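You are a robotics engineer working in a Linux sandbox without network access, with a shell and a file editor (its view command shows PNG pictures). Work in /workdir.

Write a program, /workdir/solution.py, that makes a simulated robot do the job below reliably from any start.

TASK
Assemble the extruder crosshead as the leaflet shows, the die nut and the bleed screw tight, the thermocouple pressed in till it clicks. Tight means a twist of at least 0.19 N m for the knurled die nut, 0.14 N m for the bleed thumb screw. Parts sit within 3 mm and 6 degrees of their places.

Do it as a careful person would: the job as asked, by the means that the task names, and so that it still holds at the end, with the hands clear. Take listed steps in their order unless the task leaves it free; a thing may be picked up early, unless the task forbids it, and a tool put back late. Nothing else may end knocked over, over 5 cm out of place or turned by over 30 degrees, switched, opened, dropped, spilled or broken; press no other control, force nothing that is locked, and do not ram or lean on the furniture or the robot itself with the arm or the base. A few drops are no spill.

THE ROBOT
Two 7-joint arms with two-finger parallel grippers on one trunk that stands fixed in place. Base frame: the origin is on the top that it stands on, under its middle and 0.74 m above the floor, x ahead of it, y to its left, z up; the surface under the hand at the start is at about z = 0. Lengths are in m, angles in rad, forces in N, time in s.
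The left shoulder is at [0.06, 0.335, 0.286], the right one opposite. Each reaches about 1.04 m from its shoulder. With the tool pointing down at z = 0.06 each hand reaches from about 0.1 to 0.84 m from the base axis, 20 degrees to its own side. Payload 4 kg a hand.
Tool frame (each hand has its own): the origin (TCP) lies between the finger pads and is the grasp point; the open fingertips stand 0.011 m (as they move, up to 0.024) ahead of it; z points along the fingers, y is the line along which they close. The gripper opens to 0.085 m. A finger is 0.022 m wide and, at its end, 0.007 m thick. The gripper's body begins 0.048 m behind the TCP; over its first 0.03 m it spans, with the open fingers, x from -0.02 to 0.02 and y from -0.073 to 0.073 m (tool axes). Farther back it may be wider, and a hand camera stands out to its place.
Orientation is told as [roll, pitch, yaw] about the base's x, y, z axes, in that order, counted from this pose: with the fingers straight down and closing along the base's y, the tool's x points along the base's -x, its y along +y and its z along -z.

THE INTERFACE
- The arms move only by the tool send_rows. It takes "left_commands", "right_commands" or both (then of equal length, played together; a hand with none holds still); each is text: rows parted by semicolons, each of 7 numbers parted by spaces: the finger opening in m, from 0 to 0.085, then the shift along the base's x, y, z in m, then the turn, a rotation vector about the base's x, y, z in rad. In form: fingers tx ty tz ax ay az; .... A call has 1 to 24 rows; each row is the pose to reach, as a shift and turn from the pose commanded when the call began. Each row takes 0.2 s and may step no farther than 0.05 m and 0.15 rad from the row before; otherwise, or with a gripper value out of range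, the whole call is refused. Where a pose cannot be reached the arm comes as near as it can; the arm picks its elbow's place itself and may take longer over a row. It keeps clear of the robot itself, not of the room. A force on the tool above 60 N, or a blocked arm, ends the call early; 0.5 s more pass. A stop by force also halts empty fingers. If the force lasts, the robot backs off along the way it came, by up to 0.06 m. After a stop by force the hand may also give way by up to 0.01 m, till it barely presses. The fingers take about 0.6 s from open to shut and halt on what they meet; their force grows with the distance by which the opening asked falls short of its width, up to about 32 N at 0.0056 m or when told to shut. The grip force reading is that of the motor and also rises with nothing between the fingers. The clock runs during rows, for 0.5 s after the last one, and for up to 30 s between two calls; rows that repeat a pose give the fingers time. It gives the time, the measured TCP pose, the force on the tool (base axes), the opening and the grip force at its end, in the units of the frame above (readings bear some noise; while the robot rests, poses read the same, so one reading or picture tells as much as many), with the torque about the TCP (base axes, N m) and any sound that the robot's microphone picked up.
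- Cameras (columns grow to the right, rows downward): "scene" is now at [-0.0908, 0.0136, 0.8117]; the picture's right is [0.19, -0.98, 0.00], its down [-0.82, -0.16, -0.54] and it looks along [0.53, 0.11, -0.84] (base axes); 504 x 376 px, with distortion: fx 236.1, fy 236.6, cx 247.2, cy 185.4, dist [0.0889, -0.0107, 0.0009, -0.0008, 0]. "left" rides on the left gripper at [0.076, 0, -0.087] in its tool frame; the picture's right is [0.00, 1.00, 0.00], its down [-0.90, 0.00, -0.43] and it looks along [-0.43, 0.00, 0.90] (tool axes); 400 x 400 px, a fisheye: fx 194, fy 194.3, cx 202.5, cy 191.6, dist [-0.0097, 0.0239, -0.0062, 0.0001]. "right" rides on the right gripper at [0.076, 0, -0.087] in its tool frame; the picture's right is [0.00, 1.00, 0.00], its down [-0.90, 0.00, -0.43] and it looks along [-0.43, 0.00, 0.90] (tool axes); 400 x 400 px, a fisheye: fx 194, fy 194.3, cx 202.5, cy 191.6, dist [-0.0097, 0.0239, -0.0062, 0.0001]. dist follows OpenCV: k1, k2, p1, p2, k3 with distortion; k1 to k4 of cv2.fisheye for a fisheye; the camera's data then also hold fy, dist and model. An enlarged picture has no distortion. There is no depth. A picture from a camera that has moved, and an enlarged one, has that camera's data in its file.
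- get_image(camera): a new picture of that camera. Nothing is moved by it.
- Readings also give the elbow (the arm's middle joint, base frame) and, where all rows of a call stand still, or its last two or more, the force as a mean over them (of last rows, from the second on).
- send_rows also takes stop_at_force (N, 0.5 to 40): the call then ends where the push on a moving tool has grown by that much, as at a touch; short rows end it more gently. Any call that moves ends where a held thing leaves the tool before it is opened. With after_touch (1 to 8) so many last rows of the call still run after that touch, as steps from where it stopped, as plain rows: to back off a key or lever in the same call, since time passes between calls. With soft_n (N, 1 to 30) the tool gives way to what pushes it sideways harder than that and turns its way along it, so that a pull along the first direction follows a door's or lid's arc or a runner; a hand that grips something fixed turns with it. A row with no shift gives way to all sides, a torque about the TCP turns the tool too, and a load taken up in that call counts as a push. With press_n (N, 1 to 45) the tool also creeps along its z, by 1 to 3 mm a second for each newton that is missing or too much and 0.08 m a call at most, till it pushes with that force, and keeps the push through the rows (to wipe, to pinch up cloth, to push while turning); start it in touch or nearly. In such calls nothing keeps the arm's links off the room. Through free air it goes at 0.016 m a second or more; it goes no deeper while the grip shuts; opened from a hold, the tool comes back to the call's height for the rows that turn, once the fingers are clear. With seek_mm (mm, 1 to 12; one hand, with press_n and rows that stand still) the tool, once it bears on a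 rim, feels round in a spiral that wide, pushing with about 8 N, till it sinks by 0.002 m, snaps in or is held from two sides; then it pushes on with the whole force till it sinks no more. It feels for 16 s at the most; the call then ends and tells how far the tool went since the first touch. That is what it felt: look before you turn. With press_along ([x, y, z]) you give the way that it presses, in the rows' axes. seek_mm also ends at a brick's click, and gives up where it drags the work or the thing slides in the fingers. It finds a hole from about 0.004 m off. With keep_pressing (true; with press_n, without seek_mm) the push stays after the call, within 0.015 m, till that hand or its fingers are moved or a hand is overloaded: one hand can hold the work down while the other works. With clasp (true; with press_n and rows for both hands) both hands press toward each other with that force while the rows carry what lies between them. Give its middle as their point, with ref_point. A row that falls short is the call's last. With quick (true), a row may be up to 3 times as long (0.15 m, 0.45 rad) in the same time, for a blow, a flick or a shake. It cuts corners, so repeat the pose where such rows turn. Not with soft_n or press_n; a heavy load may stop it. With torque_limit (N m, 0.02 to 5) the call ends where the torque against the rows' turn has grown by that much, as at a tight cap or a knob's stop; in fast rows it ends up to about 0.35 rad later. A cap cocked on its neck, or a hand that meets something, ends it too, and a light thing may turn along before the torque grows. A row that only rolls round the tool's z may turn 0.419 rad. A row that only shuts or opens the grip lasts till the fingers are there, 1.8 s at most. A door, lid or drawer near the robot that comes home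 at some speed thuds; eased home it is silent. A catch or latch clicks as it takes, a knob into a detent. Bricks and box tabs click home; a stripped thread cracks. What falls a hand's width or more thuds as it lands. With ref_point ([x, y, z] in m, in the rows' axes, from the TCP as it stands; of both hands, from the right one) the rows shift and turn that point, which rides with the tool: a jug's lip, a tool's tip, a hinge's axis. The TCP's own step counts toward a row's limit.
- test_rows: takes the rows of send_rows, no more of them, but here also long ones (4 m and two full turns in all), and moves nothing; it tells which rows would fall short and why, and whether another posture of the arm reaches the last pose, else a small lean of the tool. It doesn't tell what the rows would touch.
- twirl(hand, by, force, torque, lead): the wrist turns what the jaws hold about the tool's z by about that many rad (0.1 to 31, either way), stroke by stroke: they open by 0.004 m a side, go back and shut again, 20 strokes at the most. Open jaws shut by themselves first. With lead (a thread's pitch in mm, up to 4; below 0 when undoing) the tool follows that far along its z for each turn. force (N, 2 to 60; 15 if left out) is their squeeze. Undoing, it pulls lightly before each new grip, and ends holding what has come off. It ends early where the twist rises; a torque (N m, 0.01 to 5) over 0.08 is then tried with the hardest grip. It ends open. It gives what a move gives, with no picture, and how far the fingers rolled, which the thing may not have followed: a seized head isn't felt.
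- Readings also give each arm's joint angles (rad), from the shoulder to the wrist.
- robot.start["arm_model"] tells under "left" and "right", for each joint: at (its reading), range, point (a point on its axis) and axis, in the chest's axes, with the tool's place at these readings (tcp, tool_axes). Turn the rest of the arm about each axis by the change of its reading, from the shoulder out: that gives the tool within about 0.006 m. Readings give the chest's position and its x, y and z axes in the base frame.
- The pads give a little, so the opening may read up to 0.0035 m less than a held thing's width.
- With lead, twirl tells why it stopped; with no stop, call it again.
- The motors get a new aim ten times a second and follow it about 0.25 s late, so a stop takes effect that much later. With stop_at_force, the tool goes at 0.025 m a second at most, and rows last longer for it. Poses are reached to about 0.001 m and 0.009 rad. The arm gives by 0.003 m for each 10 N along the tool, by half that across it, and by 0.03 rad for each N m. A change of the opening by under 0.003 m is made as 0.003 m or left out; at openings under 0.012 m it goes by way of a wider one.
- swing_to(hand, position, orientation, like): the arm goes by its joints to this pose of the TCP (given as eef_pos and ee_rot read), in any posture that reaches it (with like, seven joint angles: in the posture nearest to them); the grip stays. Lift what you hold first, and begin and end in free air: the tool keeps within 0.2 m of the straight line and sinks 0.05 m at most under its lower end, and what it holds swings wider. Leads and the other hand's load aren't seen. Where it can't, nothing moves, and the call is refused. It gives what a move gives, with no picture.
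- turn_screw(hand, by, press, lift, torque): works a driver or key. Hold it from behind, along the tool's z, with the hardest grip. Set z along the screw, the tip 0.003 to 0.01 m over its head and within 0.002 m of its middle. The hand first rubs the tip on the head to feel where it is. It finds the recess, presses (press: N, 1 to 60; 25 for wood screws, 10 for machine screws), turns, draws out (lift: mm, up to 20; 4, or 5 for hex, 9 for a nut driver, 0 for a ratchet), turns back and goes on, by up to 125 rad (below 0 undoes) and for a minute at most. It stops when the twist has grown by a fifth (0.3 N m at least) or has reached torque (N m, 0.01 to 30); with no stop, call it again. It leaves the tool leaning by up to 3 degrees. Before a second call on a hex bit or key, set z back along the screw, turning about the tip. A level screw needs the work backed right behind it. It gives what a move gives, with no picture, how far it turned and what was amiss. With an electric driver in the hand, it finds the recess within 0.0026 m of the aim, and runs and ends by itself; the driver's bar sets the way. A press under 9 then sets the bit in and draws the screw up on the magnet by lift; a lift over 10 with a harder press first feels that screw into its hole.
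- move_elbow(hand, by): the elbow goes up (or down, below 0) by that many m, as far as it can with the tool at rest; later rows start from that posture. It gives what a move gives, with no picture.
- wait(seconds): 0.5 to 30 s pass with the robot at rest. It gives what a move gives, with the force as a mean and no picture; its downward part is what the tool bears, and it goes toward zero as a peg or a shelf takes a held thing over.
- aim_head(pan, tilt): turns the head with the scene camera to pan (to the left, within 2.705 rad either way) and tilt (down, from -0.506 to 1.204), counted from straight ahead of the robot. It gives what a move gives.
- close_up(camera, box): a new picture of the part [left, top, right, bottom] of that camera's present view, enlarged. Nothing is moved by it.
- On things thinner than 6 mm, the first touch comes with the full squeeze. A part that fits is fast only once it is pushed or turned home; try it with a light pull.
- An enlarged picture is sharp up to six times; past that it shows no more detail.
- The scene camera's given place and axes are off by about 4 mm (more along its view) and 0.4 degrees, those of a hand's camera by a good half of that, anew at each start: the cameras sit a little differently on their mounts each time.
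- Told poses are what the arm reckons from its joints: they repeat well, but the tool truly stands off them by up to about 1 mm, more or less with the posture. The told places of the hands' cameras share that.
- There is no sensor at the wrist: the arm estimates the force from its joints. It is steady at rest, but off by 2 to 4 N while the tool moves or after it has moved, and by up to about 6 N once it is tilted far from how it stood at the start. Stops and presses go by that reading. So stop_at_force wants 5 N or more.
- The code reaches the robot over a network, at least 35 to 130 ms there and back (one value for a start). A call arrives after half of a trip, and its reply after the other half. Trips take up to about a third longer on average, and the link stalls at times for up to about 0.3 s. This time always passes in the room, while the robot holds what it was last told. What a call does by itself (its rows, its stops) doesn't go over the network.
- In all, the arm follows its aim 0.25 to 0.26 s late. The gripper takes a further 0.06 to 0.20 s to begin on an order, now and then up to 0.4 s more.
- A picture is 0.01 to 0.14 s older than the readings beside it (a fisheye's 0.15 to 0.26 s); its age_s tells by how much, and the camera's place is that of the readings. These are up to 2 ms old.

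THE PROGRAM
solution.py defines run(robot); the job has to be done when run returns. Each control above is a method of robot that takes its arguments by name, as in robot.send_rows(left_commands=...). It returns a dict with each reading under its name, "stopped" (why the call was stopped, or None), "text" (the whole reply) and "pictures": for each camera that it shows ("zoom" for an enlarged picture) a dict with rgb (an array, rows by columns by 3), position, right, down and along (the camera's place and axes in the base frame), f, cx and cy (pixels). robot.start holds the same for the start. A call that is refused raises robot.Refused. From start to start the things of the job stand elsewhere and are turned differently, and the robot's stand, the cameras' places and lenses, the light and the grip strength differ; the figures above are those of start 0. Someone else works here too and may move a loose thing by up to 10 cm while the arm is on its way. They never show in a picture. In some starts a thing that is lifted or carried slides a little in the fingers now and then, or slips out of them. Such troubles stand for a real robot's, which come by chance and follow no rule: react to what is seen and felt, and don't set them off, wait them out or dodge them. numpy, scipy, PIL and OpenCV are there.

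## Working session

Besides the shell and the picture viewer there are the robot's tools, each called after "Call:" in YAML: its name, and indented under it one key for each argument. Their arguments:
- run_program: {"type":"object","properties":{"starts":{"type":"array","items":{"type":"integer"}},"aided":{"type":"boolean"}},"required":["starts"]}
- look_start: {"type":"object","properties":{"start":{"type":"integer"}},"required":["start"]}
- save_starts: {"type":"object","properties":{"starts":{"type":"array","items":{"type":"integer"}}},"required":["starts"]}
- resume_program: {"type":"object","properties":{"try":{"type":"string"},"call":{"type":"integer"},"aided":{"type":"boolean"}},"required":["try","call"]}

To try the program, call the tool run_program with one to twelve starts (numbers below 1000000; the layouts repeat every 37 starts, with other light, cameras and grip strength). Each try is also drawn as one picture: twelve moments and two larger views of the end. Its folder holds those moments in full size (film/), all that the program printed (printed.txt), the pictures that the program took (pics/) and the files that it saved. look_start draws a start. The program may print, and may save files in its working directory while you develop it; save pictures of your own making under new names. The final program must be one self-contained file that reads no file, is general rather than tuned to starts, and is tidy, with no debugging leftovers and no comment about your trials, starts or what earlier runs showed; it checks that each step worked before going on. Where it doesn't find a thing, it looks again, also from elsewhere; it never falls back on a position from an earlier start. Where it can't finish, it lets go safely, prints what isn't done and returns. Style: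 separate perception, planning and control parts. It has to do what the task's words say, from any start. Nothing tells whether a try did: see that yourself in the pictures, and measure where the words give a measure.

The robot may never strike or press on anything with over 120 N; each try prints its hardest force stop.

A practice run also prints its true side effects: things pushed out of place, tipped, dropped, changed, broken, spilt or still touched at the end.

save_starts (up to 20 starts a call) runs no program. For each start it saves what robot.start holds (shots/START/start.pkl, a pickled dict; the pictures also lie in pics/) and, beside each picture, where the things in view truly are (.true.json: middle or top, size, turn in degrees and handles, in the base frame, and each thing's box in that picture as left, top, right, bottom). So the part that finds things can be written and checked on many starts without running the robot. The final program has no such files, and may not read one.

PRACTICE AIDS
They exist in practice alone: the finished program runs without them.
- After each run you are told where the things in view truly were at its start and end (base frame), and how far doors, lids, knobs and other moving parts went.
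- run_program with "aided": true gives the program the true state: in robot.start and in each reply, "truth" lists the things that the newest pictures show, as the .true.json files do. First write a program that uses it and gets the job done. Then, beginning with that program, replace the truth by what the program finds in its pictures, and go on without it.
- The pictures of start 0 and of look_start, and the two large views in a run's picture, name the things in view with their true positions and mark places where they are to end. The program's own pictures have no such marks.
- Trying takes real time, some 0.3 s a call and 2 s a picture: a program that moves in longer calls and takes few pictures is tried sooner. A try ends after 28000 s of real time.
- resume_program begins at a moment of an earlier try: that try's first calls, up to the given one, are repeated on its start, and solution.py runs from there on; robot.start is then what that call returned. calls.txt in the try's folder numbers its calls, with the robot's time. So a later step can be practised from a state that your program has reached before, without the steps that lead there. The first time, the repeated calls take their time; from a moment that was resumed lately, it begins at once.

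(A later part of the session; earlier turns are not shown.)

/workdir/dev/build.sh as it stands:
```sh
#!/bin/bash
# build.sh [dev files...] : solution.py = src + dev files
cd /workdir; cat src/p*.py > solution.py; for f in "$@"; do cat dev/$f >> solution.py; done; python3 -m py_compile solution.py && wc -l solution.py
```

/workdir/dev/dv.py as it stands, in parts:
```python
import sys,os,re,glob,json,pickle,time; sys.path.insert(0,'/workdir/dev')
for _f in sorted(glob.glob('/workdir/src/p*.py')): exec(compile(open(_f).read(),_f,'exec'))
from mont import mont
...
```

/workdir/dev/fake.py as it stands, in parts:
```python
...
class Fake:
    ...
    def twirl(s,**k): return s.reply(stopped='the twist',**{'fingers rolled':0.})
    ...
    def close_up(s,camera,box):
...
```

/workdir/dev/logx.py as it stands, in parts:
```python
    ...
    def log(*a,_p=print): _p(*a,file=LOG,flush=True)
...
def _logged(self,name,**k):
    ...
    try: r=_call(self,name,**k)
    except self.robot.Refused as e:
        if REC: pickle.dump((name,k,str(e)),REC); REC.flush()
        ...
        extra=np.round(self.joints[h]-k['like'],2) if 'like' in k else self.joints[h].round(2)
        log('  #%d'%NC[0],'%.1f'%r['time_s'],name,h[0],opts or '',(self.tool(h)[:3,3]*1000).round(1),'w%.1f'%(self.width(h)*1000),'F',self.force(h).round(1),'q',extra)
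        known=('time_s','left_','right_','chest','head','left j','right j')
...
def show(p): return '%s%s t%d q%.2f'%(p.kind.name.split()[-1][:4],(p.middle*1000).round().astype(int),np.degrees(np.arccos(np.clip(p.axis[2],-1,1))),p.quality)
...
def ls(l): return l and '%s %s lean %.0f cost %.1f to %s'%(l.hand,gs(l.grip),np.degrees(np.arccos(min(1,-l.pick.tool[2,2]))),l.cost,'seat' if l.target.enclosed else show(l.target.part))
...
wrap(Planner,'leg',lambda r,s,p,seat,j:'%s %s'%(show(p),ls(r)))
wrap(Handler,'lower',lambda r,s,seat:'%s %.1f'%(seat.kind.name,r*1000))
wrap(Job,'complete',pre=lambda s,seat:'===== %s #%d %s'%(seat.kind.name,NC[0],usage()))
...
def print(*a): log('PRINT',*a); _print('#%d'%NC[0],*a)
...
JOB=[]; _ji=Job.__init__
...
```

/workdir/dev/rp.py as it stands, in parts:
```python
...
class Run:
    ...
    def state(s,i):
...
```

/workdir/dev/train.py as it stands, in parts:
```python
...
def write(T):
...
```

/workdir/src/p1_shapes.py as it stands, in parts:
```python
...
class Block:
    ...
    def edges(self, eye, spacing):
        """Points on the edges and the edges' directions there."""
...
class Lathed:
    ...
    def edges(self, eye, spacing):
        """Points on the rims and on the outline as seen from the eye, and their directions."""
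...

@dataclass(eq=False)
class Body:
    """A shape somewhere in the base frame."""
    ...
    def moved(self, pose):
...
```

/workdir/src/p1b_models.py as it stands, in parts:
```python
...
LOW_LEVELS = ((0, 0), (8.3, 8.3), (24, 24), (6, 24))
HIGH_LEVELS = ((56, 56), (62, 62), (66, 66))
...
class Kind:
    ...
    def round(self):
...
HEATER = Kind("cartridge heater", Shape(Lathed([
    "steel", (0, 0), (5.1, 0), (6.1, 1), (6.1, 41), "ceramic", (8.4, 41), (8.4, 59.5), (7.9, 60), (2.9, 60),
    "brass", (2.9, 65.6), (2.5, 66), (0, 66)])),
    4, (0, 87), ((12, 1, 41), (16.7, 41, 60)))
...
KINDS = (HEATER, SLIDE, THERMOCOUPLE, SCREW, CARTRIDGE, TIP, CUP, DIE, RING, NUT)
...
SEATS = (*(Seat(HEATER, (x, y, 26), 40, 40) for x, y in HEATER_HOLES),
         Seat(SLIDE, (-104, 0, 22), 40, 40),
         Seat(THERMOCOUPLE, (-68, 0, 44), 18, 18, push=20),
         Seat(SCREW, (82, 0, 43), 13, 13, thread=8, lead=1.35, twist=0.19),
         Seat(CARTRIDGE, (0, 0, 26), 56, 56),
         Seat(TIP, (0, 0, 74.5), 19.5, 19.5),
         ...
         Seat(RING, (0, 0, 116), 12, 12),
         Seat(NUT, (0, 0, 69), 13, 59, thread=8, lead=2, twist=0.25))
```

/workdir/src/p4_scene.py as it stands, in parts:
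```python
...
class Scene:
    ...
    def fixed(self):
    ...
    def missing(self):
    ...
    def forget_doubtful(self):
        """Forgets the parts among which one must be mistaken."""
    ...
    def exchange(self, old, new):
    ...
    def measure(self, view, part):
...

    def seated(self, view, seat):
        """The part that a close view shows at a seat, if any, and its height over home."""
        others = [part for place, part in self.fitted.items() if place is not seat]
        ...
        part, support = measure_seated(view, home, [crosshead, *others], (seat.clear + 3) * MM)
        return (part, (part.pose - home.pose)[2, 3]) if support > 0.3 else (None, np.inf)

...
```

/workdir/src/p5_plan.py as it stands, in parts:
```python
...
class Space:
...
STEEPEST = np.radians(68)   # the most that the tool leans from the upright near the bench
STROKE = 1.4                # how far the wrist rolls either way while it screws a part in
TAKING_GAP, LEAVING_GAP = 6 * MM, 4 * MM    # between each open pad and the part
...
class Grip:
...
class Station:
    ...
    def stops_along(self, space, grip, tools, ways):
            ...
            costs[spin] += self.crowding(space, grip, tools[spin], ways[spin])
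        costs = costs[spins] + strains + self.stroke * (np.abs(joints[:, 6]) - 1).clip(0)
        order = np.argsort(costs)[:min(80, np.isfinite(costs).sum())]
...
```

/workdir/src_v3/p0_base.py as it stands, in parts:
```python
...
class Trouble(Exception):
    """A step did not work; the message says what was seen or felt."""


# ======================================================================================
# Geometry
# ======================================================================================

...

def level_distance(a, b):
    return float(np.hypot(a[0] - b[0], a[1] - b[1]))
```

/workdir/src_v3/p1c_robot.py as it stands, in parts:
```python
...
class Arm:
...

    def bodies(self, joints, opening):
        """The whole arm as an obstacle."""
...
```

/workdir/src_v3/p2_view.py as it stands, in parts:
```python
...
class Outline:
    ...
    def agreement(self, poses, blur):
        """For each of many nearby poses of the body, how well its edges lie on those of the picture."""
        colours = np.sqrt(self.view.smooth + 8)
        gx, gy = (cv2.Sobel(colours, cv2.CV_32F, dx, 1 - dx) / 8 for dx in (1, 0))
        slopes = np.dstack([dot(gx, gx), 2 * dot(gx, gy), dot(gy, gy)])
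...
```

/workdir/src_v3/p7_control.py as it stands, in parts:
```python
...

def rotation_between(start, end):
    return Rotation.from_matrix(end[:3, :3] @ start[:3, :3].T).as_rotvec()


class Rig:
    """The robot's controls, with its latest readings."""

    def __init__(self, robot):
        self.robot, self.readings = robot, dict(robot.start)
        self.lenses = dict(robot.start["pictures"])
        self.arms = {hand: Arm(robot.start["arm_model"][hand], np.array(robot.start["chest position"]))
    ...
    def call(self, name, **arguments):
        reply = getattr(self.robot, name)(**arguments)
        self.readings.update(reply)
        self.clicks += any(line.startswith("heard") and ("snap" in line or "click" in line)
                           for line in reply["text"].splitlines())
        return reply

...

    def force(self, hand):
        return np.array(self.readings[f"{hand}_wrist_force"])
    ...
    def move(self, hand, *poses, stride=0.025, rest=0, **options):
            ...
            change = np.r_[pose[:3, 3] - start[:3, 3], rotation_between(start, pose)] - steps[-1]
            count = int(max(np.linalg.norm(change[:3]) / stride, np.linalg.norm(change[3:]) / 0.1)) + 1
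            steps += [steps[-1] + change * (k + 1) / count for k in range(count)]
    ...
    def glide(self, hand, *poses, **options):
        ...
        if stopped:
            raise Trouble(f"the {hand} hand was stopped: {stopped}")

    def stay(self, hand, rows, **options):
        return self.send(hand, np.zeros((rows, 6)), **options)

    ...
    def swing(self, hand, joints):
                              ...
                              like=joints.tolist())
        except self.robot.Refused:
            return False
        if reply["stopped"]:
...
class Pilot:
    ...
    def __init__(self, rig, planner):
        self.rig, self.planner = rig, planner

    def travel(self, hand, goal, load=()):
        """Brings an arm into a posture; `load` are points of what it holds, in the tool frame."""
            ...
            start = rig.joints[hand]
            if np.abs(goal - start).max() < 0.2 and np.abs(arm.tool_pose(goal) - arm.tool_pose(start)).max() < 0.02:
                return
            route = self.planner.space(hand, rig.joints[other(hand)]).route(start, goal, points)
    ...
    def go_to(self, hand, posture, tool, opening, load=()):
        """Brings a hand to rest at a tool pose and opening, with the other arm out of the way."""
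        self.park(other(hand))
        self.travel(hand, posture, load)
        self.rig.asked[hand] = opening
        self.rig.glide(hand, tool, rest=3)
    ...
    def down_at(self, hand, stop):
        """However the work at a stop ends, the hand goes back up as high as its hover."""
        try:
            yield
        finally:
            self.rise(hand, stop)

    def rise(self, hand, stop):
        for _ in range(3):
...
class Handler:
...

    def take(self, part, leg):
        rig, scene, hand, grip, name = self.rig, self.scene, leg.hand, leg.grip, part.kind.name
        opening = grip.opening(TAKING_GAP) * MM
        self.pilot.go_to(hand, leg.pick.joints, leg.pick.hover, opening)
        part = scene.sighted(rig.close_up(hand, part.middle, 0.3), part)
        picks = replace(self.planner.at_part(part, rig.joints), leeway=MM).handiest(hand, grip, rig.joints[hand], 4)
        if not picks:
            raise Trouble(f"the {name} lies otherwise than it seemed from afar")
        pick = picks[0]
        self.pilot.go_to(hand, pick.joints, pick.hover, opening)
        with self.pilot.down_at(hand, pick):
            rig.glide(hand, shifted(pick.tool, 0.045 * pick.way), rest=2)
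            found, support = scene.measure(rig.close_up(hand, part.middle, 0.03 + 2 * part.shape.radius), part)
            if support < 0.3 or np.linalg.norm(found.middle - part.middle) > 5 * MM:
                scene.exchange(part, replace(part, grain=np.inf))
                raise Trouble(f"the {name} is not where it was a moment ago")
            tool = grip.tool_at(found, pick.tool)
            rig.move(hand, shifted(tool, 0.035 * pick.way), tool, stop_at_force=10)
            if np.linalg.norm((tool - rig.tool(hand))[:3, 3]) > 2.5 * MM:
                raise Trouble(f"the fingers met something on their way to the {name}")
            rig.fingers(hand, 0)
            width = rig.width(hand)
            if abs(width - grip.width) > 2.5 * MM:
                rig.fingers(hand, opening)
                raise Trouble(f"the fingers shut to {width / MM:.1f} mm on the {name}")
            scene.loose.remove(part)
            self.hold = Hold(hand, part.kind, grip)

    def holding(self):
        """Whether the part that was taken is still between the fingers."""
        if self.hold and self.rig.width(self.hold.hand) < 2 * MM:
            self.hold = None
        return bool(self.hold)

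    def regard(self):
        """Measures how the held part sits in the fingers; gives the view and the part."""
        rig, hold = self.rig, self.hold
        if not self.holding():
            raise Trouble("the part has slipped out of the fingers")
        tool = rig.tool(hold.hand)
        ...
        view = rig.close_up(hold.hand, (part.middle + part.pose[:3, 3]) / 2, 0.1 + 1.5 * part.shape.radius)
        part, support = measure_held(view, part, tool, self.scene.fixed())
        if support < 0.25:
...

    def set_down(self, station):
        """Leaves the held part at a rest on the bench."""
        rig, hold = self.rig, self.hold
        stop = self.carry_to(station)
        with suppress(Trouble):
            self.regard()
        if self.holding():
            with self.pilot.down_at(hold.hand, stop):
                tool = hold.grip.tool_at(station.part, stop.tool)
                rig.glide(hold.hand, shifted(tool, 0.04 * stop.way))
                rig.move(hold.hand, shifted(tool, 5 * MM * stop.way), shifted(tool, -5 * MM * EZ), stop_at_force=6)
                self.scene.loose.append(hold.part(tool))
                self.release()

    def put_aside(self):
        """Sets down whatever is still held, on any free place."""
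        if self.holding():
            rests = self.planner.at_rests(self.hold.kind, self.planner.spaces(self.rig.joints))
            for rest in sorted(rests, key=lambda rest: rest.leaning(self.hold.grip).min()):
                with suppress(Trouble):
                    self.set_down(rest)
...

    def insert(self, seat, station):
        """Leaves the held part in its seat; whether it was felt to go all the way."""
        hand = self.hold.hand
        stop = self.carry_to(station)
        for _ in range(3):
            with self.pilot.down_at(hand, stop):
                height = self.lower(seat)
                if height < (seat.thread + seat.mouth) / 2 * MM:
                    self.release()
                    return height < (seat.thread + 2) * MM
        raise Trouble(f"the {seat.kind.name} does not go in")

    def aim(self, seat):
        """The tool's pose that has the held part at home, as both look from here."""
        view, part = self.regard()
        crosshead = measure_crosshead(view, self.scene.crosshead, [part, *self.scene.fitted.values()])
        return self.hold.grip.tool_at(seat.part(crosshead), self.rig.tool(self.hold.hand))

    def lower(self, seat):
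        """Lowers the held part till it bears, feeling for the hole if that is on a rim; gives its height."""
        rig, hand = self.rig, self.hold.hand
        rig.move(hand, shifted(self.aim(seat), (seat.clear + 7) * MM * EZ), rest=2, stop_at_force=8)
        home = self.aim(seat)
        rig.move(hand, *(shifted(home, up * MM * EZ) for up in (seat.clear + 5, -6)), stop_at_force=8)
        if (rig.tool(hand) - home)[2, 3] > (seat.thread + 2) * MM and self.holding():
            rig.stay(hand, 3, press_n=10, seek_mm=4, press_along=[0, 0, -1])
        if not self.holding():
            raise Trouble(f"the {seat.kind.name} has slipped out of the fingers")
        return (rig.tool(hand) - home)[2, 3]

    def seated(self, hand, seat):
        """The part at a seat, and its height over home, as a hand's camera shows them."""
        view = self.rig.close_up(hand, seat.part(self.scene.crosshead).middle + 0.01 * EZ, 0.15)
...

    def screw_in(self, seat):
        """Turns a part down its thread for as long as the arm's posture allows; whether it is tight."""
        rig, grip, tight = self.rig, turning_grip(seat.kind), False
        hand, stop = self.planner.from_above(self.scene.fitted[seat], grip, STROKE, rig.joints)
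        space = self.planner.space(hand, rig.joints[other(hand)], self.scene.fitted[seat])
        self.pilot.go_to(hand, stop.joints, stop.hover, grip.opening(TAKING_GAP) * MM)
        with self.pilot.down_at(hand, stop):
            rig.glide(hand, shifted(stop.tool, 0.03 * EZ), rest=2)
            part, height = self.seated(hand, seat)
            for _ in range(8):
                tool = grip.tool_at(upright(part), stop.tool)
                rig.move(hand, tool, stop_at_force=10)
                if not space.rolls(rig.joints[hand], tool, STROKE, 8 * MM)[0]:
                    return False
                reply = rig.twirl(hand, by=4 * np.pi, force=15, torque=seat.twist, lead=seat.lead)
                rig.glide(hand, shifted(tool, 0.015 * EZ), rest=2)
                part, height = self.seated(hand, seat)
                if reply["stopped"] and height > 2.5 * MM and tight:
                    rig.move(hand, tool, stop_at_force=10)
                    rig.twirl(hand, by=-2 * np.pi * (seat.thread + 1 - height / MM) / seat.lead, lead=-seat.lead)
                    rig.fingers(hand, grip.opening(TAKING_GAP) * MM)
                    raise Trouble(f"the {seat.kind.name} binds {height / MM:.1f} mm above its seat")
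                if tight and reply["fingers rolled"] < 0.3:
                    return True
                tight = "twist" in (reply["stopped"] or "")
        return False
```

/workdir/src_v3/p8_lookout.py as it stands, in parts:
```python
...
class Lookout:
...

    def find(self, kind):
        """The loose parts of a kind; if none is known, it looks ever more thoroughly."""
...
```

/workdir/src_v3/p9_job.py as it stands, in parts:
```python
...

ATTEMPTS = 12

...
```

```bash
cd /workdir && cat > dev/ed.py <<'E'
def sub(p,a,b,n=1):
    s=open(p).read(); assert s.count(a)>=1,(p,a); open(p,'w').write(s.replace(a,b,n))
def between(p,a,b,new):
    s=open(p).read(); i=s.index(a); j=s.index(b,i) if b else len(s); open(p,'w').write(s[:i]+new+s[j:])
P0,P1,M,R,P2,P3,P4,P5,P6,P7,P8,P9=['/workdir/src/'+f+'.py' for f in 'p0_base p1_shapes p1b_models p1c_robot p2_view p3_match p4_scene p5_plan p6_planner p7_control p8_lookout p9_job'.split()]
E
cd dev && python3 - <<'E'
from ed import *
sub(P0,'''    """A step did not work; the message says what was seen or felt."""
''','''    """A step did not work; the message says what was seen or felt."""


class Refusal(Trouble):
    """The robot refused a call."""
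''')
sub(P0,'''def level_distance''','''def rotation_between(start, end):
    return Rotation.from_matrix(end[:3, :3] @ start[:3, :3].T).as_rotvec()


def alike(a, b, distance, angle):
    """Whether two poses lie within a distance and an angle of each other."""
    return np.linalg.norm(a[:3, 3] - b[:3, 3]) < distance and np.linalg.norm(rotation_between(a, b)) < angle


def level_distance''')
between(P7,'def rotation_between','class Rig','')
sub(P7,'''        reply = getattr(self.robot, name)(**arguments)
''','''        try:
            reply = getattr(self.robot, name)(**arguments)
        except self.robot.Refused as refusal:
            raise Refusal(f"{name} was refused: {refusal}") from refusal
''')
sub(P7,'        except self.robot.Refused:\n            return False','        except Refusal:\n            return False')
between(P7,'    def force(self','    def bodies','')
sub(P7,'np.linalg.norm(change[3:]) / 0.1)) + 1','np.linalg.norm(change[3:]) / 0.13)) + 1')
sub(P7,'''            raise Trouble(f"the {hand} hand was stopped: {stopped}")
''','''            raise Trouble(f"the {hand} hand was stopped: {stopped}")
        if not alike(self.tool(hand), poses[-1], 8 * MM, 0.08):
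            raise Trouble(f"the {hand} hand fell short of its aim")
''')
sub(P7,'''        self.rig, self.planner = rig, planner
''','''        self.rig, self.planner = rig, planner
        self.at_work = HANDS[0]     # the hand that was last sent somewhere
''')
sub(P7,'''            if np.abs(goal - start).max() < 0.2 and np.abs(arm.tool_pose(goal) - arm.tool_pose(start)).max() < 0.02:
''','''            if np.abs(goal - start).max() < 0.3 and alike(arm.tool_pose(goal), arm.tool_pose(start), 0.025, 0.05):
''')
sub(P7,'''        self.park(other(hand))
        self.travel''','''        self.park(other(hand))
        self.at_work = hand
        self.travel''')
sub(P7,'''        """However the work at a stop ends, the hand goes back up as high as its hover."""
        try:
            yield
''','''        """However the work at a stop ends, the hand goes back up as high as its hover."""
        try:
            yield
        except Trouble:
            self.planner.shunned.append(stop.tool)
            raise
''')
between(P7,'    def take(self','    def holding','''    def take(self, part, leg):
        """Grips a loose part and lifts it to the hover."""
        rig, hand, grip = self.rig, leg.hand, leg.grip
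        part, pick = self.approach(part, leg)
        with self.pilot.down_at(hand, pick):
            rig.glide(hand, shifted(pick.tool, 0.045 * pick.way), rest=2)
            tool = grip.tool_at(self.pinpoint(hand, part), pick.tool)
            rig.move(hand, shifted(tool, 0.035 * pick.way), tool, stop_at_force=10)
            if not alike(tool, rig.tool(hand), 2.5 * MM, 0.1):
                raise Trouble(f"the fingers met something on their way to the {part.kind.name}")
            rig.fingers(hand, 0)
            width = rig.width(hand)
            self.scene.loose.remove(part)
            if not (3 * MM if grip.rough else grip.width - 2.5 * MM) < width < grip.width + 2.5 * MM:
                rig.fingers(hand, grip.opening(TAKING_GAP) * MM)
                raise Trouble(f"the fingers shut to {width / MM:.1f} mm on the {part.kind.name}")
            self.hold = Hold(hand, part.kind, grip)

    def approach(self, part, leg):
        """Brings the open hand over a part; gives the part as it is seen from there, and the stop for it."""
        rig, hand, opening = self.rig, leg.hand, leg.grip.opening(TAKING_GAP) * MM
        self.pilot.go_to(hand, leg.pick.joints, leg.pick.hover, opening)
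        part = self.scene.sighted(rig.close_up(hand, part.middle, 0.3), part)
        station = replace(self.planner.at_part(part, rig.joints), leeway=MM)
        picks = station.handiest(hand, leg.grip, rig.joints[hand], 4)
        if not picks:
            raise Trouble(f"the {part.kind.name} lies otherwise than it seemed from afar")
        self.pilot.go_to(hand, picks[0].joints, picks[0].hover, opening)
        return part, picks[0]

    def pinpoint(self, hand, part):
        """A part as it is measured from just over it; it has to be where it was thought to be."""
        found, support = self.scene.measure(self.rig.close_up(hand, part.middle, 0.04 + 2 * part.shape.radius), part)
        if support < 0.3 or np.linalg.norm(found.middle - part.middle) > 5 * MM:
            self.scene.exchange(part, replace(part if support < 0.3 else found, grain=np.inf))
            raise Trouble(f"the {part.kind.name} is not where it was a moment ago")
        return found

''')
sub(P7,'''        part, support = measure_held(view, part, tool, self.scene.fixed())''','''        part, support = measure_held(view, part, tool, hold.grip.width, self.scene.fixed())''')
between(P7,'    def set_down','    def put_aside','''    def set_down(self, station):
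        """Leaves the held part at a rest on the bench."""
        rig, hold = self.rig, self.hold
        stop = self.carry_to(station)
        if not hold.grip.rough:
            with suppress(Trouble):
                self.regard()
        if not self.holding():
            raise Trouble(f"the {hold.kind.name} has slipped out of the fingers")
        with self.pilot.down_at(hold.hand, stop):
            tool = hold.grip.tool_at(station.part, stop.tool)
            if not alike(tool, stop.tool, 0.02, 0.1):
                tool = stop.tool
            rig.glide(hold.hand, shifted(tool, 0.04 * stop.way))
            rig.move(hold.hand, shifted(tool, 5 * MM * stop.way), shifted(tool, -8 * MM * EZ), stop_at_force=6)
            part = hold.part(rig.tool(hold.hand))
            self.scene.loose.append(part.moved(shifted(station.part.pose, (part.middle - station.part.middle) * (1, 1, 0))))
            self.release()

''')
between(P7,'    def insert','    def seated','''    def insert(self, seat, station):
        """Leaves the held part in its seat; each try comes at it from a little further round."""
        for _ in range(4):
            stop = self.carry_to(station)
            with self.pilot.down_at(self.hold.hand, stop):
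                if self.lower(seat, stop) < (seat.thread + seat.mouth) / 2 * MM:
                    return self.release()
            self.planner.shunned.append(stop.tool)
        raise Trouble(f"the {seat.kind.name} does not go in")

    def aim(self, seat):
        """The tool's pose that has the held part at home, as both look from here."""
        view, part = self.regard()
        crosshead = measure_crosshead(view, self.scene.crosshead, [part, *self.scene.fitted.values()])
        return self.hold.grip.tool_at(seat.part(crosshead), self.rig.tool(self.hold.hand))

    def lower(self, seat, stop):
        """Lowers the held part till it bears, feeling for the hole if that is on a rim. Gives its height
        over home, which is infinite if the part has shifted too far in the fingers for this stop."""
        rig, hand = self.rig, self.hold.hand
        for ups, rest in (((seat.clear + 7,), 2), ((seat.clear + 5, -6), 0)):
            home = self.aim(seat)
            if not alike(home, stop.tool, 8 * MM, 0.07):
                return np.inf
            rig.move(hand, *(shifted(home, up * MM * EZ) for up in ups), rest=rest, stop_at_force=8)
        if (rig.tool(hand) - home)[2, 3] > (seat.thread + 2) * MM and self.holding():
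            rig.stay(hand, 3, press_n=10, seek_mm=4, press_along=[0, 0, -1])
        if not self.holding():
            raise Trouble(f"the {seat.kind.name} has slipped out of the fingers")
        return (rig.tool(hand) - home)[2, 3]

''')
between(P7,'    def screw_in',None,'''    def screw_in(self, seat):
        """Turns a part down its thread for as long as the arm's posture allows; whether it is tight."""
        rig, grip, heights, stalls = self.rig, turning_grip(seat.kind), [], 0
        hand, stop = self.planner.from_above(self.scene.fitted[seat], grip, STROKE, rig.joints)
        self.pilot.go_to(hand, stop.joints, stop.hover, grip.opening(TAKING_GAP) * MM)
        space = self.planner.space(hand, rig.joints[other(hand)], self.scene.fitted[seat])
        with self.pilot.down_at(hand, stop):
            rig.glide(hand, shifted(stop.tool, OVER_HEAD), rest=2)
            while True:
                part, height = self.seated(hand, seat)
                heights.append(height)
                tool = grip.tool_at(upright(part), stop.tool)
                if stalls > 1 and height < 2.5 * MM:
                    return True
                if stalls > 1 or (len(heights) > 8 and heights[-9] - height < MM):
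                    self.unscrew(hand, seat, tool, height)
                    raise Trouble(f"the {seat.kind.name} stays {height / MM:.1f} mm above its seat")
                if not space.rolls(rig.joints[hand], shifted(tool, OVER_HEAD), STROKE, 8 * MM)[0]:
                    return False
                rolled, stalled = self.stroke(hand, seat, tool)
                stalls = stalled * (1 + stalls * (rolled < 0.3))

    def stroke(self, hand, seat, tool):
        """One stroke of the wrist, from over a part and back there; how far it rolled, and whether it stalled."""
        rig, wound = self.rig, tool @ frame(axes=turn(EZ, -STROKE))
        rig.glide(hand, shifted(wound, OVER_HEAD))
        rig.move(hand, wound, stop_at_force=10)
        if not alike(wound, rig.tool(hand), 4 * MM, 0.1):
            raise Trouble(f"the fingers met something on their way to the {seat.kind.name}")
        reply = rig.twirl(hand, by=2 * STROKE, force=15, torque=seat.twist, lead=seat.lead)
        rig.glide(hand, shifted(rig.tool(hand), OVER_HEAD), shifted(tool, OVER_HEAD), rest=1)
        return reply["fingers rolled"], "twist" in (reply["stopped"] or "")

    def unscrew(self, hand, seat, tool, height):
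        """Backs a part off its thread, and counts it as loose again."""
        self.rig.move(hand, tool, stop_at_force=10)
        turns = max(seat.thread + 1 - height / MM, 1) / seat.lead
        self.rig.twirl(hand, by=-min(2 * np.pi * turns, 31), lead=-seat.lead)
        self.rig.fingers(hand, turning_grip(seat.kind).opening(TAKING_GAP) * MM)
        self.scene.loose.append(self.scene.fitted.pop(seat))
''')
sub(P7,'''@dataclass(eq=False)
class Hold:''','''OVER_HEAD = 22 * MM * EZ    # from the grip on a screw or nut to where the pads are clear of it


@dataclass(eq=False)
class Hold:''')
sub(P5,'STROKE = 1.4                #','STROKE = np.pi / 2          #')
sub(P5,'(np.abs(joints[:, 6]) - 1).clip(0)','(np.abs(joints[:, 6]) - 0.6).clip(0)')
sub(M,'twist=0.19','twist=0.2'); sub(M,'twist=0.25','twist=0.27')
between(P8,'    def find(self',None,'''    def look_on_crosshead(self):
        """Looks for loose parts on top of the crosshead, where they are not sought otherwise."""
        self.scene.levels = LOW_LEVELS + HIGH_LEVELS
        self.look_at(self.scene.crosshead.middle + 0.03 * EZ)
        self.scene.levels = LOW_LEVELS

    def find(self, kind):
        """The loose parts of a kind; if none is known, it looks ever more thoroughly."""
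        scene = self.scene
        if not scene.found(kind):
            scene.forget_doubtful()
            self.survey()
            self.search([kind], 10)
        if not scene.found(kind):
            self.look_on_crosshead()
        if not scene.found(kind):
            scene.forget_doubtful()
            scene.seen[:] = False
            self.search([kind], 25)
        return scene.found(kind)
''')
between(P9,'ATTEMPTS',None,'''ATTEMPTS = 16


class Job:
    """Does the steps in their order, each until it is seen, heard or felt to be done."""

    def __init__(self, rig, scene):
        self.rig, self.scene = rig, scene
        self.planner = Planner(rig.arms, scene)
        self.pilot = Pilot(rig, self.planner)
        self.lookout = Lookout(rig, self.pilot, self.planner, scene)
        self.handler = Handler(rig, self.pilot, self.planner, scene)

    def prepare(self):
        for _ in range(3):
            try:
                self.lookout.begin()
                return self.lookout.survey()
            except Trouble as trouble:
                print(f"Looking over the bench: {trouble}.")
        raise Trouble("the bench could not be measured")

    def complete(self, seat):
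        self.planner.shunned.clear()
        for _ in range(ATTEMPTS):
            try:
                if seat not in self.scene.fitted:
                    self.advance(seat)
                if seat in self.scene.fitted and self.fasten(seat):
                    return
            except Trouble as trouble:
                print(f"Fitting the {seat.kind.name}: {trouble}.")
                with suppress(Trouble):
                    self.recover(seat)
        raise Trouble(f"the {seat.kind.name} could not be fitted")

    def advance(self, seat):
        """Takes a part one leg of the way to its seat."""
        self.handler.put_aside()
        part, leg = self.next_leg(seat)
        self.handler.take(part, leg)
        if not leg.grip.rough:
            self.handler.regard()
        if leg.target.enclosed:
            self.handler.insert(seat, leg.target)
            self.confirm(seat)
        else:
            self.handler.set_down(leg.target)

    def next_leg(self, seat):
        """A part to take next and its leg: toward the seat, or else to where there is more room."""
        parts = self.lookout.find(seat.kind)
        if not parts:
            raise Trouble("it is nowhere to be seen")
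        parts.sort(key=lambda part: level_distance(part.middle, self.scene.crosshead.middle))
        for part in parts:
            if leg := self.planner.leg(part, seat, self.rig.joints):
                return part, leg
        for part in parts:
            if clearing := self.planner.clearing(part, seat, self.rig.joints):
                return clearing
        for part in parts:
            self.scene.loose.remove(part)
        self.lookout.look_at(parts[0].middle)
        raise Trouble("no way was found to grip it where it seems to lie")

    def confirm(self, seat):
        """Counts a part as fitted if it is seen at its seat; else it is loose again, or lost."""
        hand, target, astray = self.pilot.at_work, seat.part(self.scene.crosshead).middle + 0.01 * EZ, []
        self.scene.fitted.pop(seat, None)
        for view in chain([self.rig.close_up(hand, target, 0.15)], self.lookout.views_round(hand, target, 0.2, 0.15)):
            part, height = self.scene.seated(view, seat)
            if height < (seat.thread + 2) * MM:
                self.scene.fitted[seat] = part
                return
            astray += [part] * bool(part)
        self.scene.loose += astray[1:2]
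        raise Trouble("it does not sit in its place")

    def fasten(self, seat):
        """Does what a fitted part still needs; whether it is fast."""
        if seat.twist:
            return self.handler.screw_in(seat)
        return not seat.push or self.rig.clicks or self.handler.click_in(seat)

    def recover(self, seat):
        """Empties the hand, and looks for a part that went astray: at its seat and under the hand."""
        under = self.rig.tool(self.pilot.at_work)[:3, 3] * (1, 1, 0) + 0.02 * EZ
        self.handler.put_aside()
        at_seat = level_distance(under, seat.part(self.scene.crosshead).middle) < 0.04
        if seat in self.scene.fitted or (at_seat and seat.kind in self.scene.missing()):
            with suppress(Trouble):
                self.confirm(seat)
        if seat.kind in self.scene.missing():
            self.lookout.look_at(under)

    def leave(self):
        """Lets go of what is held and takes the hands clear."""
        with suppress(Trouble):
            self.handler.put_aside()
        for hand in (self.pilot.at_work, other(self.pilot.at_work)):
            with suppress(Trouble):
                self.pilot.park(hand)


def run(robot):
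    rig, job, steps = Rig(robot), None, list(SEATS)
    try:
        job = Job(rig, find_bench(rig))
        job.prepare()
        while steps:
            job.complete(steps[0])
            steps.pop(0)
    except Trouble as trouble:
        print(f"Stopped: {trouble}. Not done: {', '.join(seat.kind.name for seat in steps)}.")
    finally:
        if job:
            job.leave()
''')
sub('logx.py','except self.robot.Refused as e:','except Refusal as e:')
sub('logx.py',"self.force(h).round(1)","np.round(self.readings[h+'_wrist_force'],1)")
sub('logx.py',"lambda r,s,seat:'%s %.1f'%(seat.kind.name,r*1000))","lambda r,s,seat,stop:'%s %.1f'%(seat.kind.name,r*1000))\nwrap(Planner,'clearing',lambda r,s,p,seat,j:r and '%s %s rough %s'%(show(r[0]),ls(r[1]),r[1].grip.rough))")
E
cat fake.py | head -60; ./build.sh logx.py
```

```text
"""kinematic stand-in for smoke tests: start pictures of a shot, crude renderings"""
from train import *
class Refused(Exception): pass
class Fake:
    Refused=Refused
    def __init__(s,n):
        s.start,T=shot(n); S=s.start; s.arms={h:Arm(S['arm_model'][h],np.array(S['chest position'])) for h in HANDS}
        s.q={h:np.array(S[h+'_joint angles']) for h in HANDS}; s.w={h:.085 for h in HANDS}; s.t=0; s.held=None
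        X=pickle.load(open('/workdir/dev/bench0.pkl','rb'))[n][0]
        s.bodies=[Body(CROSSHEAD,X),Body(RACK,X@RACK_PLACE),trueleaf(T),Body(WALL,X)]+[truepart(t) for t in T if t['name']!='leaflet']
    def reply(s,**k):
        r={**dict(time_s=s.t,stopped=None,text='',pictures={}),**k}
        if s.held: s.held[1].pose=s.arms[s.held[0]].tool_pose(s.q[s.held[0]])@s.held[2]
        for h in HANDS:
            P=s.arms[h].tool_pose(s.q[h]); r.update({h+'_eef_pos':P[:3,3],h+'_ee_rot':Rotation.from_matrix(P[:3,:3]@FINGERS_DOWN).as_euler('xyz'),h+'_width':s.w[h],h+'_wrist_force':[0,0,0],h+'_joint angles':s.q[h]})
        return r
    def swing_to(s,hand,like,**k): s.t+=.7+3.2*np.abs(like-s.q[hand]).max(); s.q[hand]=np.array(like); return s.reply()
    def send_rows(s,left_commands=None,right_commands=None,**k):
        h='left' if left_commands else 'right'; rows=np.array([r.split() for r in (left_commands or right_commands).split(';')],float); P=s.arms[h].tool_pose(s.q[h])
        if k.get('stop_at_force') and s.held and rows[-1,3]<-.005 and (rows[-1]!=rows[-2]).any(): rows[-1,3]+=.006-(.008*(s.held[1].kind in (SCREW,NUT))*-1 if 0 else 0)
        for r in rows: s.q[h]=s.arms[h].follow(s.q[h],frame(P[:3,3]+r[1:4],Rotation.from_rotvec(r[4:]).as_matrix()@P[:3,:3]))[0][0]
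        P=s.arms[h].tool_pose(s.q[h])
        if r[0]>0: s.w[h]=r[0]; s.held=None if s.held and s.held[0]==h else s.held
        elif not s.held:
            s.w[h]=0
            for b in s.bodies[4:]:
                L=local(P,b.skin(.001)); m=(abs(L[:,0])<.011)&(L[:,2]<.022)&(L[:,2]>-.015)&(abs(L[:,1])<.04)
                if m.any(): s.w[h]=np.ptp(L[m,1]); s.held=(h,b,inverse(P)@b.pose)
        s.t+=.5+.2*len(rows); return s.reply(text='heard: snap' if k.get('press_n',0)>15 else '')
    def twirl(s,**k): return s.reply(stopped='the twist',**{'fingers rolled':0.})
    def wait(s,seconds): return s.reply()
    def aim_head(s,pan,tilt): return s.reply()
    def get_image(s,camera): r=s.reply(); r['pictures']={camera:s.start['pictures'][camera]}; return r
    def close_up(s,camera,box):
        p=s.start['pictures'][camera]; v=View(p); P=v.told if camera=='scene' else s.arms[camera].tool_pose(s.q[camera])@HAND_CAMERA; z=v.size[0]/(box[2]-box[0])
        pic=dict(rgb=p['rgb'],position=P[:3,3],right=P[:3,0],down=P[:3,1],along=P[:3,2],f=p['f']*z,cx=(p['cx']-box[0])*z,cy=(p['cy']-box[1])*z); v=View(pic)
        px=np.stack(np.meshgrid(*map(np.arange,v.size)),-1); rays=unit(np.dstack([(px-v.centre)/v.focal,np.ones(px.shape[:2])])@P[:3,:3].T)
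        D=np.full(px.shape[:2],9.); t=np.zeros(px.shape[:2]+(3,))
        for b in s.bodies:
            d,L=looks_of(b,v.eye,rays)
            for l in np.unique(L[L>=0]): t[(L==l)&(d<D)]=TINTS[MATERIALS[l//2]][l%2][:3]
            D=np.minimum(D,d)
        t+=(4.7,-.15,-.19); g=t[...,0]-(t[...,1]+t[...,2])/3
        pic['rgb']=np.uint8(np.clip(np.exp(np.dstack([g+t[...,1],g,g+t[...,2]]))-10,0,255)); r=s.reply(); r['pictures']={'zoom':pic}; return r
REPLAY=1; log=print
exec(open('/workdir/dev/logx.py').read())
if __name__=='__main__':
    os.chdir('/tmp'); run(Fake(int(sys.argv[1])))
2430 solution.py
```

```bash
cd /workdir/dev && export OMP_NUM_THREADS=1 OPENBLAS_NUM_THREADS=1 && (timeout 500 python3 fake.py 5 > /tmp/f.txt 2>&1 &); cat > t26.py <<'E'
from rp import *
# support of a part at an EMPTY seat (false positives) versus a filled one
from collections import defaultdict
N=defaultdict(list); Y=defaultdict(list)
for name in ('012_start3','012_start4','012_start6','012_start7'):
    r=Run(name); L=open(r.d+'/log.txt').read().split('\n')
    for n,l in enumerate(L):
        if 'measure_seated' in l:
            i=int(L[n-2].split()[0][1:]); sc,pl,J=r.state(i); v=r.view(i); k=len(sc.fitted)
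            kind=[K for K in KINDS if K.name in l][0]; Y[kind.name].append(float(l.split()[-1]))
            if k and SEATS[k-1].kind is kind and kind is not HEATER: k-=1
            elif k<13: sc.fitted[SEATS[k]]=SEATS[k].part(sc.crosshead)
            if k+1<13:
                seat=SEATS[k+1]; others=list(sc.fitted.values()); X=measure_crosshead(v,sc.crosshead,others); home=seat.part(X)
                if v.shows(v.project(home.middle),30):
                    p,s=measure_seated(v,home,[X,*others],(seat.clear+3)*MM); N[seat.kind.name].append('%.2f@%.0f'%(s,(p.pose-home.pose)[2,3]*1000))
for K in KINDS: print(K.name,'filled',sorted(Y[K.name])[:5],'empty',N[K.name][:9])
E
python3 t26.py; sleep 100; grep -v "  #\|update\|measure" /tmp/f.txt | cut -c1-160 | head -50
```

```text
===== cartridge heater #41 cpu 21s mem 188MB
    leg 1.3s heat[136  73  33] t0 q1.95 right pitch 0 w17 lvl 44 lean 0 cost 1.5 to seat
    lower 1.1s cartridge heater -0.0
===== cartridge heater #61 cpu 25s mem 196MB
    leg 0.1s heat[ 65 105  33] t0 q2.07 right pitch 0 w17 lvl 44 lean 0 cost 1.0 to seat
    lower 1.3s cartridge heater -0.0
===== cartridge heater #80 cpu 28s mem 198MB
    leg 1.1s heat[ 85 151  33] t0 q2.00 right pitch 0 w17 lvl 44 lean 0 cost 1.5 to seat
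    lower 1.2s cartridge heater 0.0
===== cartridge heater #100 cpu 33s mem 198MB
    leg 1.5s heat[365 204  33] t0 q1.75 right pitch 0 w17 lvl 44 lean 0 cost 1.6 to seat
    lower 1.7s cartridge heater -0.0
===== screen slide #119 cpu 41s mem 202MB
    leg 0.4s slid[386   5  37] t0 q2.03 right pitch 0 w40 lvl 46 lean 0 cost 1.0 to seat
    lower 1.6s screen slide -0.0
===== thermocouple #138 cpu 52s mem 202MB
    leg 1.8s ther[342 304   8] t92 q2.10 right pitch 90 w16 lvl 21 lean 3 cost 1.5 to ther[378 112   8] t92 q0.00
    leg 0.3s ther[378 112   8] t92 q1.00 right pitch 60 w14 lvl 37 lean 33 cost 4.3 to seat
    lower 1.4s thermocouple -0.0
      | heard: snap
===== bleed screw #184 cpu 63s mem 216MB
    leg 0.2s scre[383 -72  15] t0 q2.45 left pitch 0 w26 lvl 18 lean 0 cost 1.6 to seat
Fitting the bleed screw: the fingers met something on their way to the bleed screw.
    leg 0.3s scre[383 -72  15] t0 q2.44 left pitch 0 w26 lvl 18 lean 0 cost 0.9 to seat
Fitting the bleed screw: the fingers met something on their way to the bleed screw.
    leg 0.3s scre[383 -72  15] t0 q2.44 left pitch 0 w26 lvl 18 lean 0 cost 1.2 to seat
Fitting the bleed screw: the fingers met something on their way to the bleed screw.
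    leg 0.1s scre[383 -72  15] t0 q2.44 left pitch 0 w26 lvl 18 lean 0 cost 1.5 to seat
Fitting the bleed screw: the fingers met something on their way to the bleed screw.
    leg 0.2s scre[383 -72  15] t0 q2.44 left pitch 0 w26 lvl 18 lean 0 cost 1.1 to seat
Fitting the bleed screw: the fingers met something on their way to the bleed screw.
    leg 0.2s scre[383 -72  15] t0 q2.44 left pitch 0 w26 lvl 18 lean 0 cost 1.0 to seat
Fitting the bleed screw: the fingers met something on their way to the bleed screw.
    leg 0.3s scre[383 -72  15] t0 q2.44 left pitch 0 w26 lvl 18 lean 0 cost 0.9 to seat
Fitting the bleed screw: the fingers met something on their way to the bleed screw.
    leg 0.2s scre[383 -72  15] t0 q2.44 left pitch 0 w26 lvl 18 lean 0 cost 0.9 to seat
Fitting the bleed screw: the fingers met something on their way to the bleed screw.
    leg 0.3s scre[383 -72  15] t0 q2.44 left pitch 0 w26 lvl 18 lean 0 cost 1.0 to seat
Fitting the bleed screw: the fingers met something on their way to the bleed screw.
    leg 0.2s scre[383 -72  15] t0 q2.44 left pitch 0 w26 lvl 18 lean 0 cost 1.1 to seat
Fitting the bleed screw: the fingers met something on their way to the bleed screw.
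    leg 0.3s scre[383 -72  15] t0 q2.44 left pitch 0 w26 lvl 18 lean 0 cost 1.2 to seat
Fitting the bleed screw: the fingers met something on their way to the bleed screw.Traceback (most recent call last):
  File "/workdir/dev/t26.py", line 16, in <module>
    p,s=measure_seated(v,home,[X,*others],(seat.clear+3)*MM); N[seat.kind.name].append('%.2f@%.0f'%(s,(p.pose-home.pose)[2,3]*1000))
        ~~~~~~~~~~~~~~^^^^^^^^^^^^^^^^^^^^^^^^^^^^^^^^^^^^^^
  File "/workdir/src/p4_scene.py", line 225, in measure_seated
    risen = part.moved(poses[Outline(view, part, screens, 0).agreement(poses, 0.6 * MM).argmax()])
                             ~~~~~~~~~~~~~~~~~~~~~~~~~~~~~~~~~~~~~~~~~^^^^^^^^^^^^^^^^^
  File "/workdir/src/p2_view.py", line 109, in agreement
    found = sample(slopes, self.view.project(placed(poses, self.points[few])))
  File "/workdir/src/p2_view.py", line 66, in sample
    return cv2.remap(image, pixels.astype(np.float32), None, cv2.INTER_LINEAR, borderMode=cv2.BORDER_REPLICATE)
           ~~~~~~~~~^^^^^^^^^^^^^^^^^^^^^^^^^^^^^^^^^^^^^^^^^^^^^^^^^^^^^^^^^^^^^^^^^^^^^^^^^^^^^^^^^^^^^^^^^^^
cv2.error: OpenCV(4.12.0) /io/opencv/modules/imgproc/src/imgwarp.cpp:1703: error: (-215:Assertion failed) !_map1.empty() in function 'remap'
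```

```bash
cd /workdir/dev && export OMP_NUM_THREADS=1 OPENBLAS_NUM_THREADS=1 && pkill -f fake.py; python3 - <<'E'
from ed import *
sub(P2,'''        colours = np.sqrt(self.view.smooth + 8)
        gx, gy''','''        if not len(self.points):
            return np.zeros(len(poses))
        colours = np.sqrt(self.view.smooth + 8)
        gx, gy''')
sub('fake.py',"        elif not s.held:","        elif not s.held and s.w[h]>0 and not k:")
sub('fake.py',"def twirl(s,**k): return","def twirl(s,**k): s.w[k['hand']]=.07; return")
E
(timeout 500 python3 fake.py 5 > /tmp/f.txt 2>&1 &); python3 t26.py; sleep 110; grep -v "  #\|update\|measure" /tmp/f.txt | cut -c1-160 | tail -n +21 | head -40
```

```text
cartridge heater filled [0.8, 0.81, 0.82, 0.82, 0.83] empty ['0.00@0', '0.17@-0', '0.12@-0', '0.00@0', '0.00@0', '0.18@7', '0.09@-0', '0.00@0', '0.16@0']
screen slide filled [0.85, 0.86, 0.92] empty []
thermocouple filled [0.7, 0.76, 0.89, 0.92] empty ['0.08@0', '0.14@21', '0.15@20']
bleed screw filled [0.71, 0.82, 0.83, 0.83, 0.83] empty []
flow cartridge filled [0.77, 0.85] empty ['0.25@0', '0.00@0', '0.00@0', '0.00@0', '0.00@0', '0.38@-0', '0.00@0', '0.33@12']
guide tip filled [0.79, 0.85] empty ['0.30@4', '0.43@4']
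die cup filled [0.85, 0.87] empty ['0.22@-0', '0.22@-1']
extrusion die filled [0.84, 0.88] empty ['0.55@-1', '0.50@-2']
thrust ring filled [0.84, 0.85] empty ['0.32@-1', '0.37@-1']
die nut filled [0.84, 0.88, 0.89, 0.89, 0.89] empty ['0.28@39', '0.25@-0']
===== bleed screw #184 cpu 57s mem 216MB
    leg 0.3s scre[383 -72  15] t0 q2.45 left pitch 0 w26 lvl 18 lean 0 cost 1.6 to seat
    lower 1.1s bleed screw 0.0
===== flow cartridge #221 cpu 65s mem 216MB
    leg 0.9s cart[ 148 -229   34] t0 q1.63 left pitch 15 w30 lvl 61 lean 15 cost 2.5 to seat
    lower 1.4s flow cartridge -0.0
===== guide tip #240 cpu 70s mem 222MB
    leg 0.2s tip[146 217  20] t0 q2.37 right pitch 0 w16 lvl 23 lean 0 cost 3.8 to seat
    lower 1.3s guide tip -0.0
===== die cup #262 cpu 73s mem 222MB
    leg 0.2s cup[ 289 -281   17] t0 q2.28 left pitch 0 w38 lvl 12 lean 0 cost 1.4 to seat
    lower 1.3s die cup -0.0
===== extrusion die #284 cpu 77s mem 222MB
    leg 0.1s die[ 266 -229    9] t0 q1.92 left pitch 0 w16 lvl 10 lean 0 cost 2.4 to seat
    lower 1.3s extrusion die 0.0
===== thrust ring #303 cpu 80s mem 222MB
    leg 0.4s ring[  54 -205    4] t0 q2.46 left pitch 15 w36 lvl 4 lean 15 cost 3.2 to seat
    lower 1.3s thrust ring 0.0
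===== die nut #322 cpu 83s mem 222MB
    leg 0.3s nut[ 378 -232   32] t0 q2.32 left pitch 0 w54 lvl 41 lean 0 cost 0.9 to seat
    lower 1.2s die nut -0.0
cpu 90s mem 222MB
```

```bash
cd /workdir/dev && python3 - <<'E'
from ed import *
sub(P4,'''    def seated(self, view, seat):
        """The part that a close view shows at a seat, if any, and its height over home."""''','''    def seated(self, view, seat, least=0.35):
        """The part at a seat and its height over home, if a close view shows at least this share of its edges."""''')
sub(P4,'''(part.pose - home.pose)[2, 3]) if support > 0.3 else''','''(part.pose - home.pose)[2, 3]) if support > least else''')
sub(P9,'''    def confirm(self, seat):
        """Counts a part as fitted if it is seen at its seat; else it is loose again, or lost."""''','''    def confirm(self, seat, least=0.4):
        """Counts a part as fitted if it is seen at its seat; else it is loose again, or lost."""''')
sub(P9,'self.scene.seated(view, seat)','self.scene.seated(view, seat, least)')
sub(P9,'''            with suppress(Trouble):
                self.confirm(seat)
''','''            with suppress(Trouble):
                self.confirm(seat, 0.4 if seat in self.scene.fitted else 0.62)
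''')
E
cat > strip.py <<'E'
_run2=run
def run(robot):
    _run2(robot); job=JOB[0]
    if len(job.scene.fitted)==13 and job.scene.crosshead.pose[0,3]>0.45 and abs(job.scene.crosshead.pose[1,3])<0.06:
        for seat in (SEATS[12],SEATS[6]):
            for f in (1.5,2.2,3.2):
                t=seat.twist; seat.twist=t*f; log('STRIP',seat.kind.name,seat.twist)
                try: job.handler.screw_in(seat)
                except Trouble as e: log('STRIPPED',e); break
                finally: seat.twist=t
        job.leave()
E
./build.sh logx.py strip.py
```

```text
2443 solution.py
```

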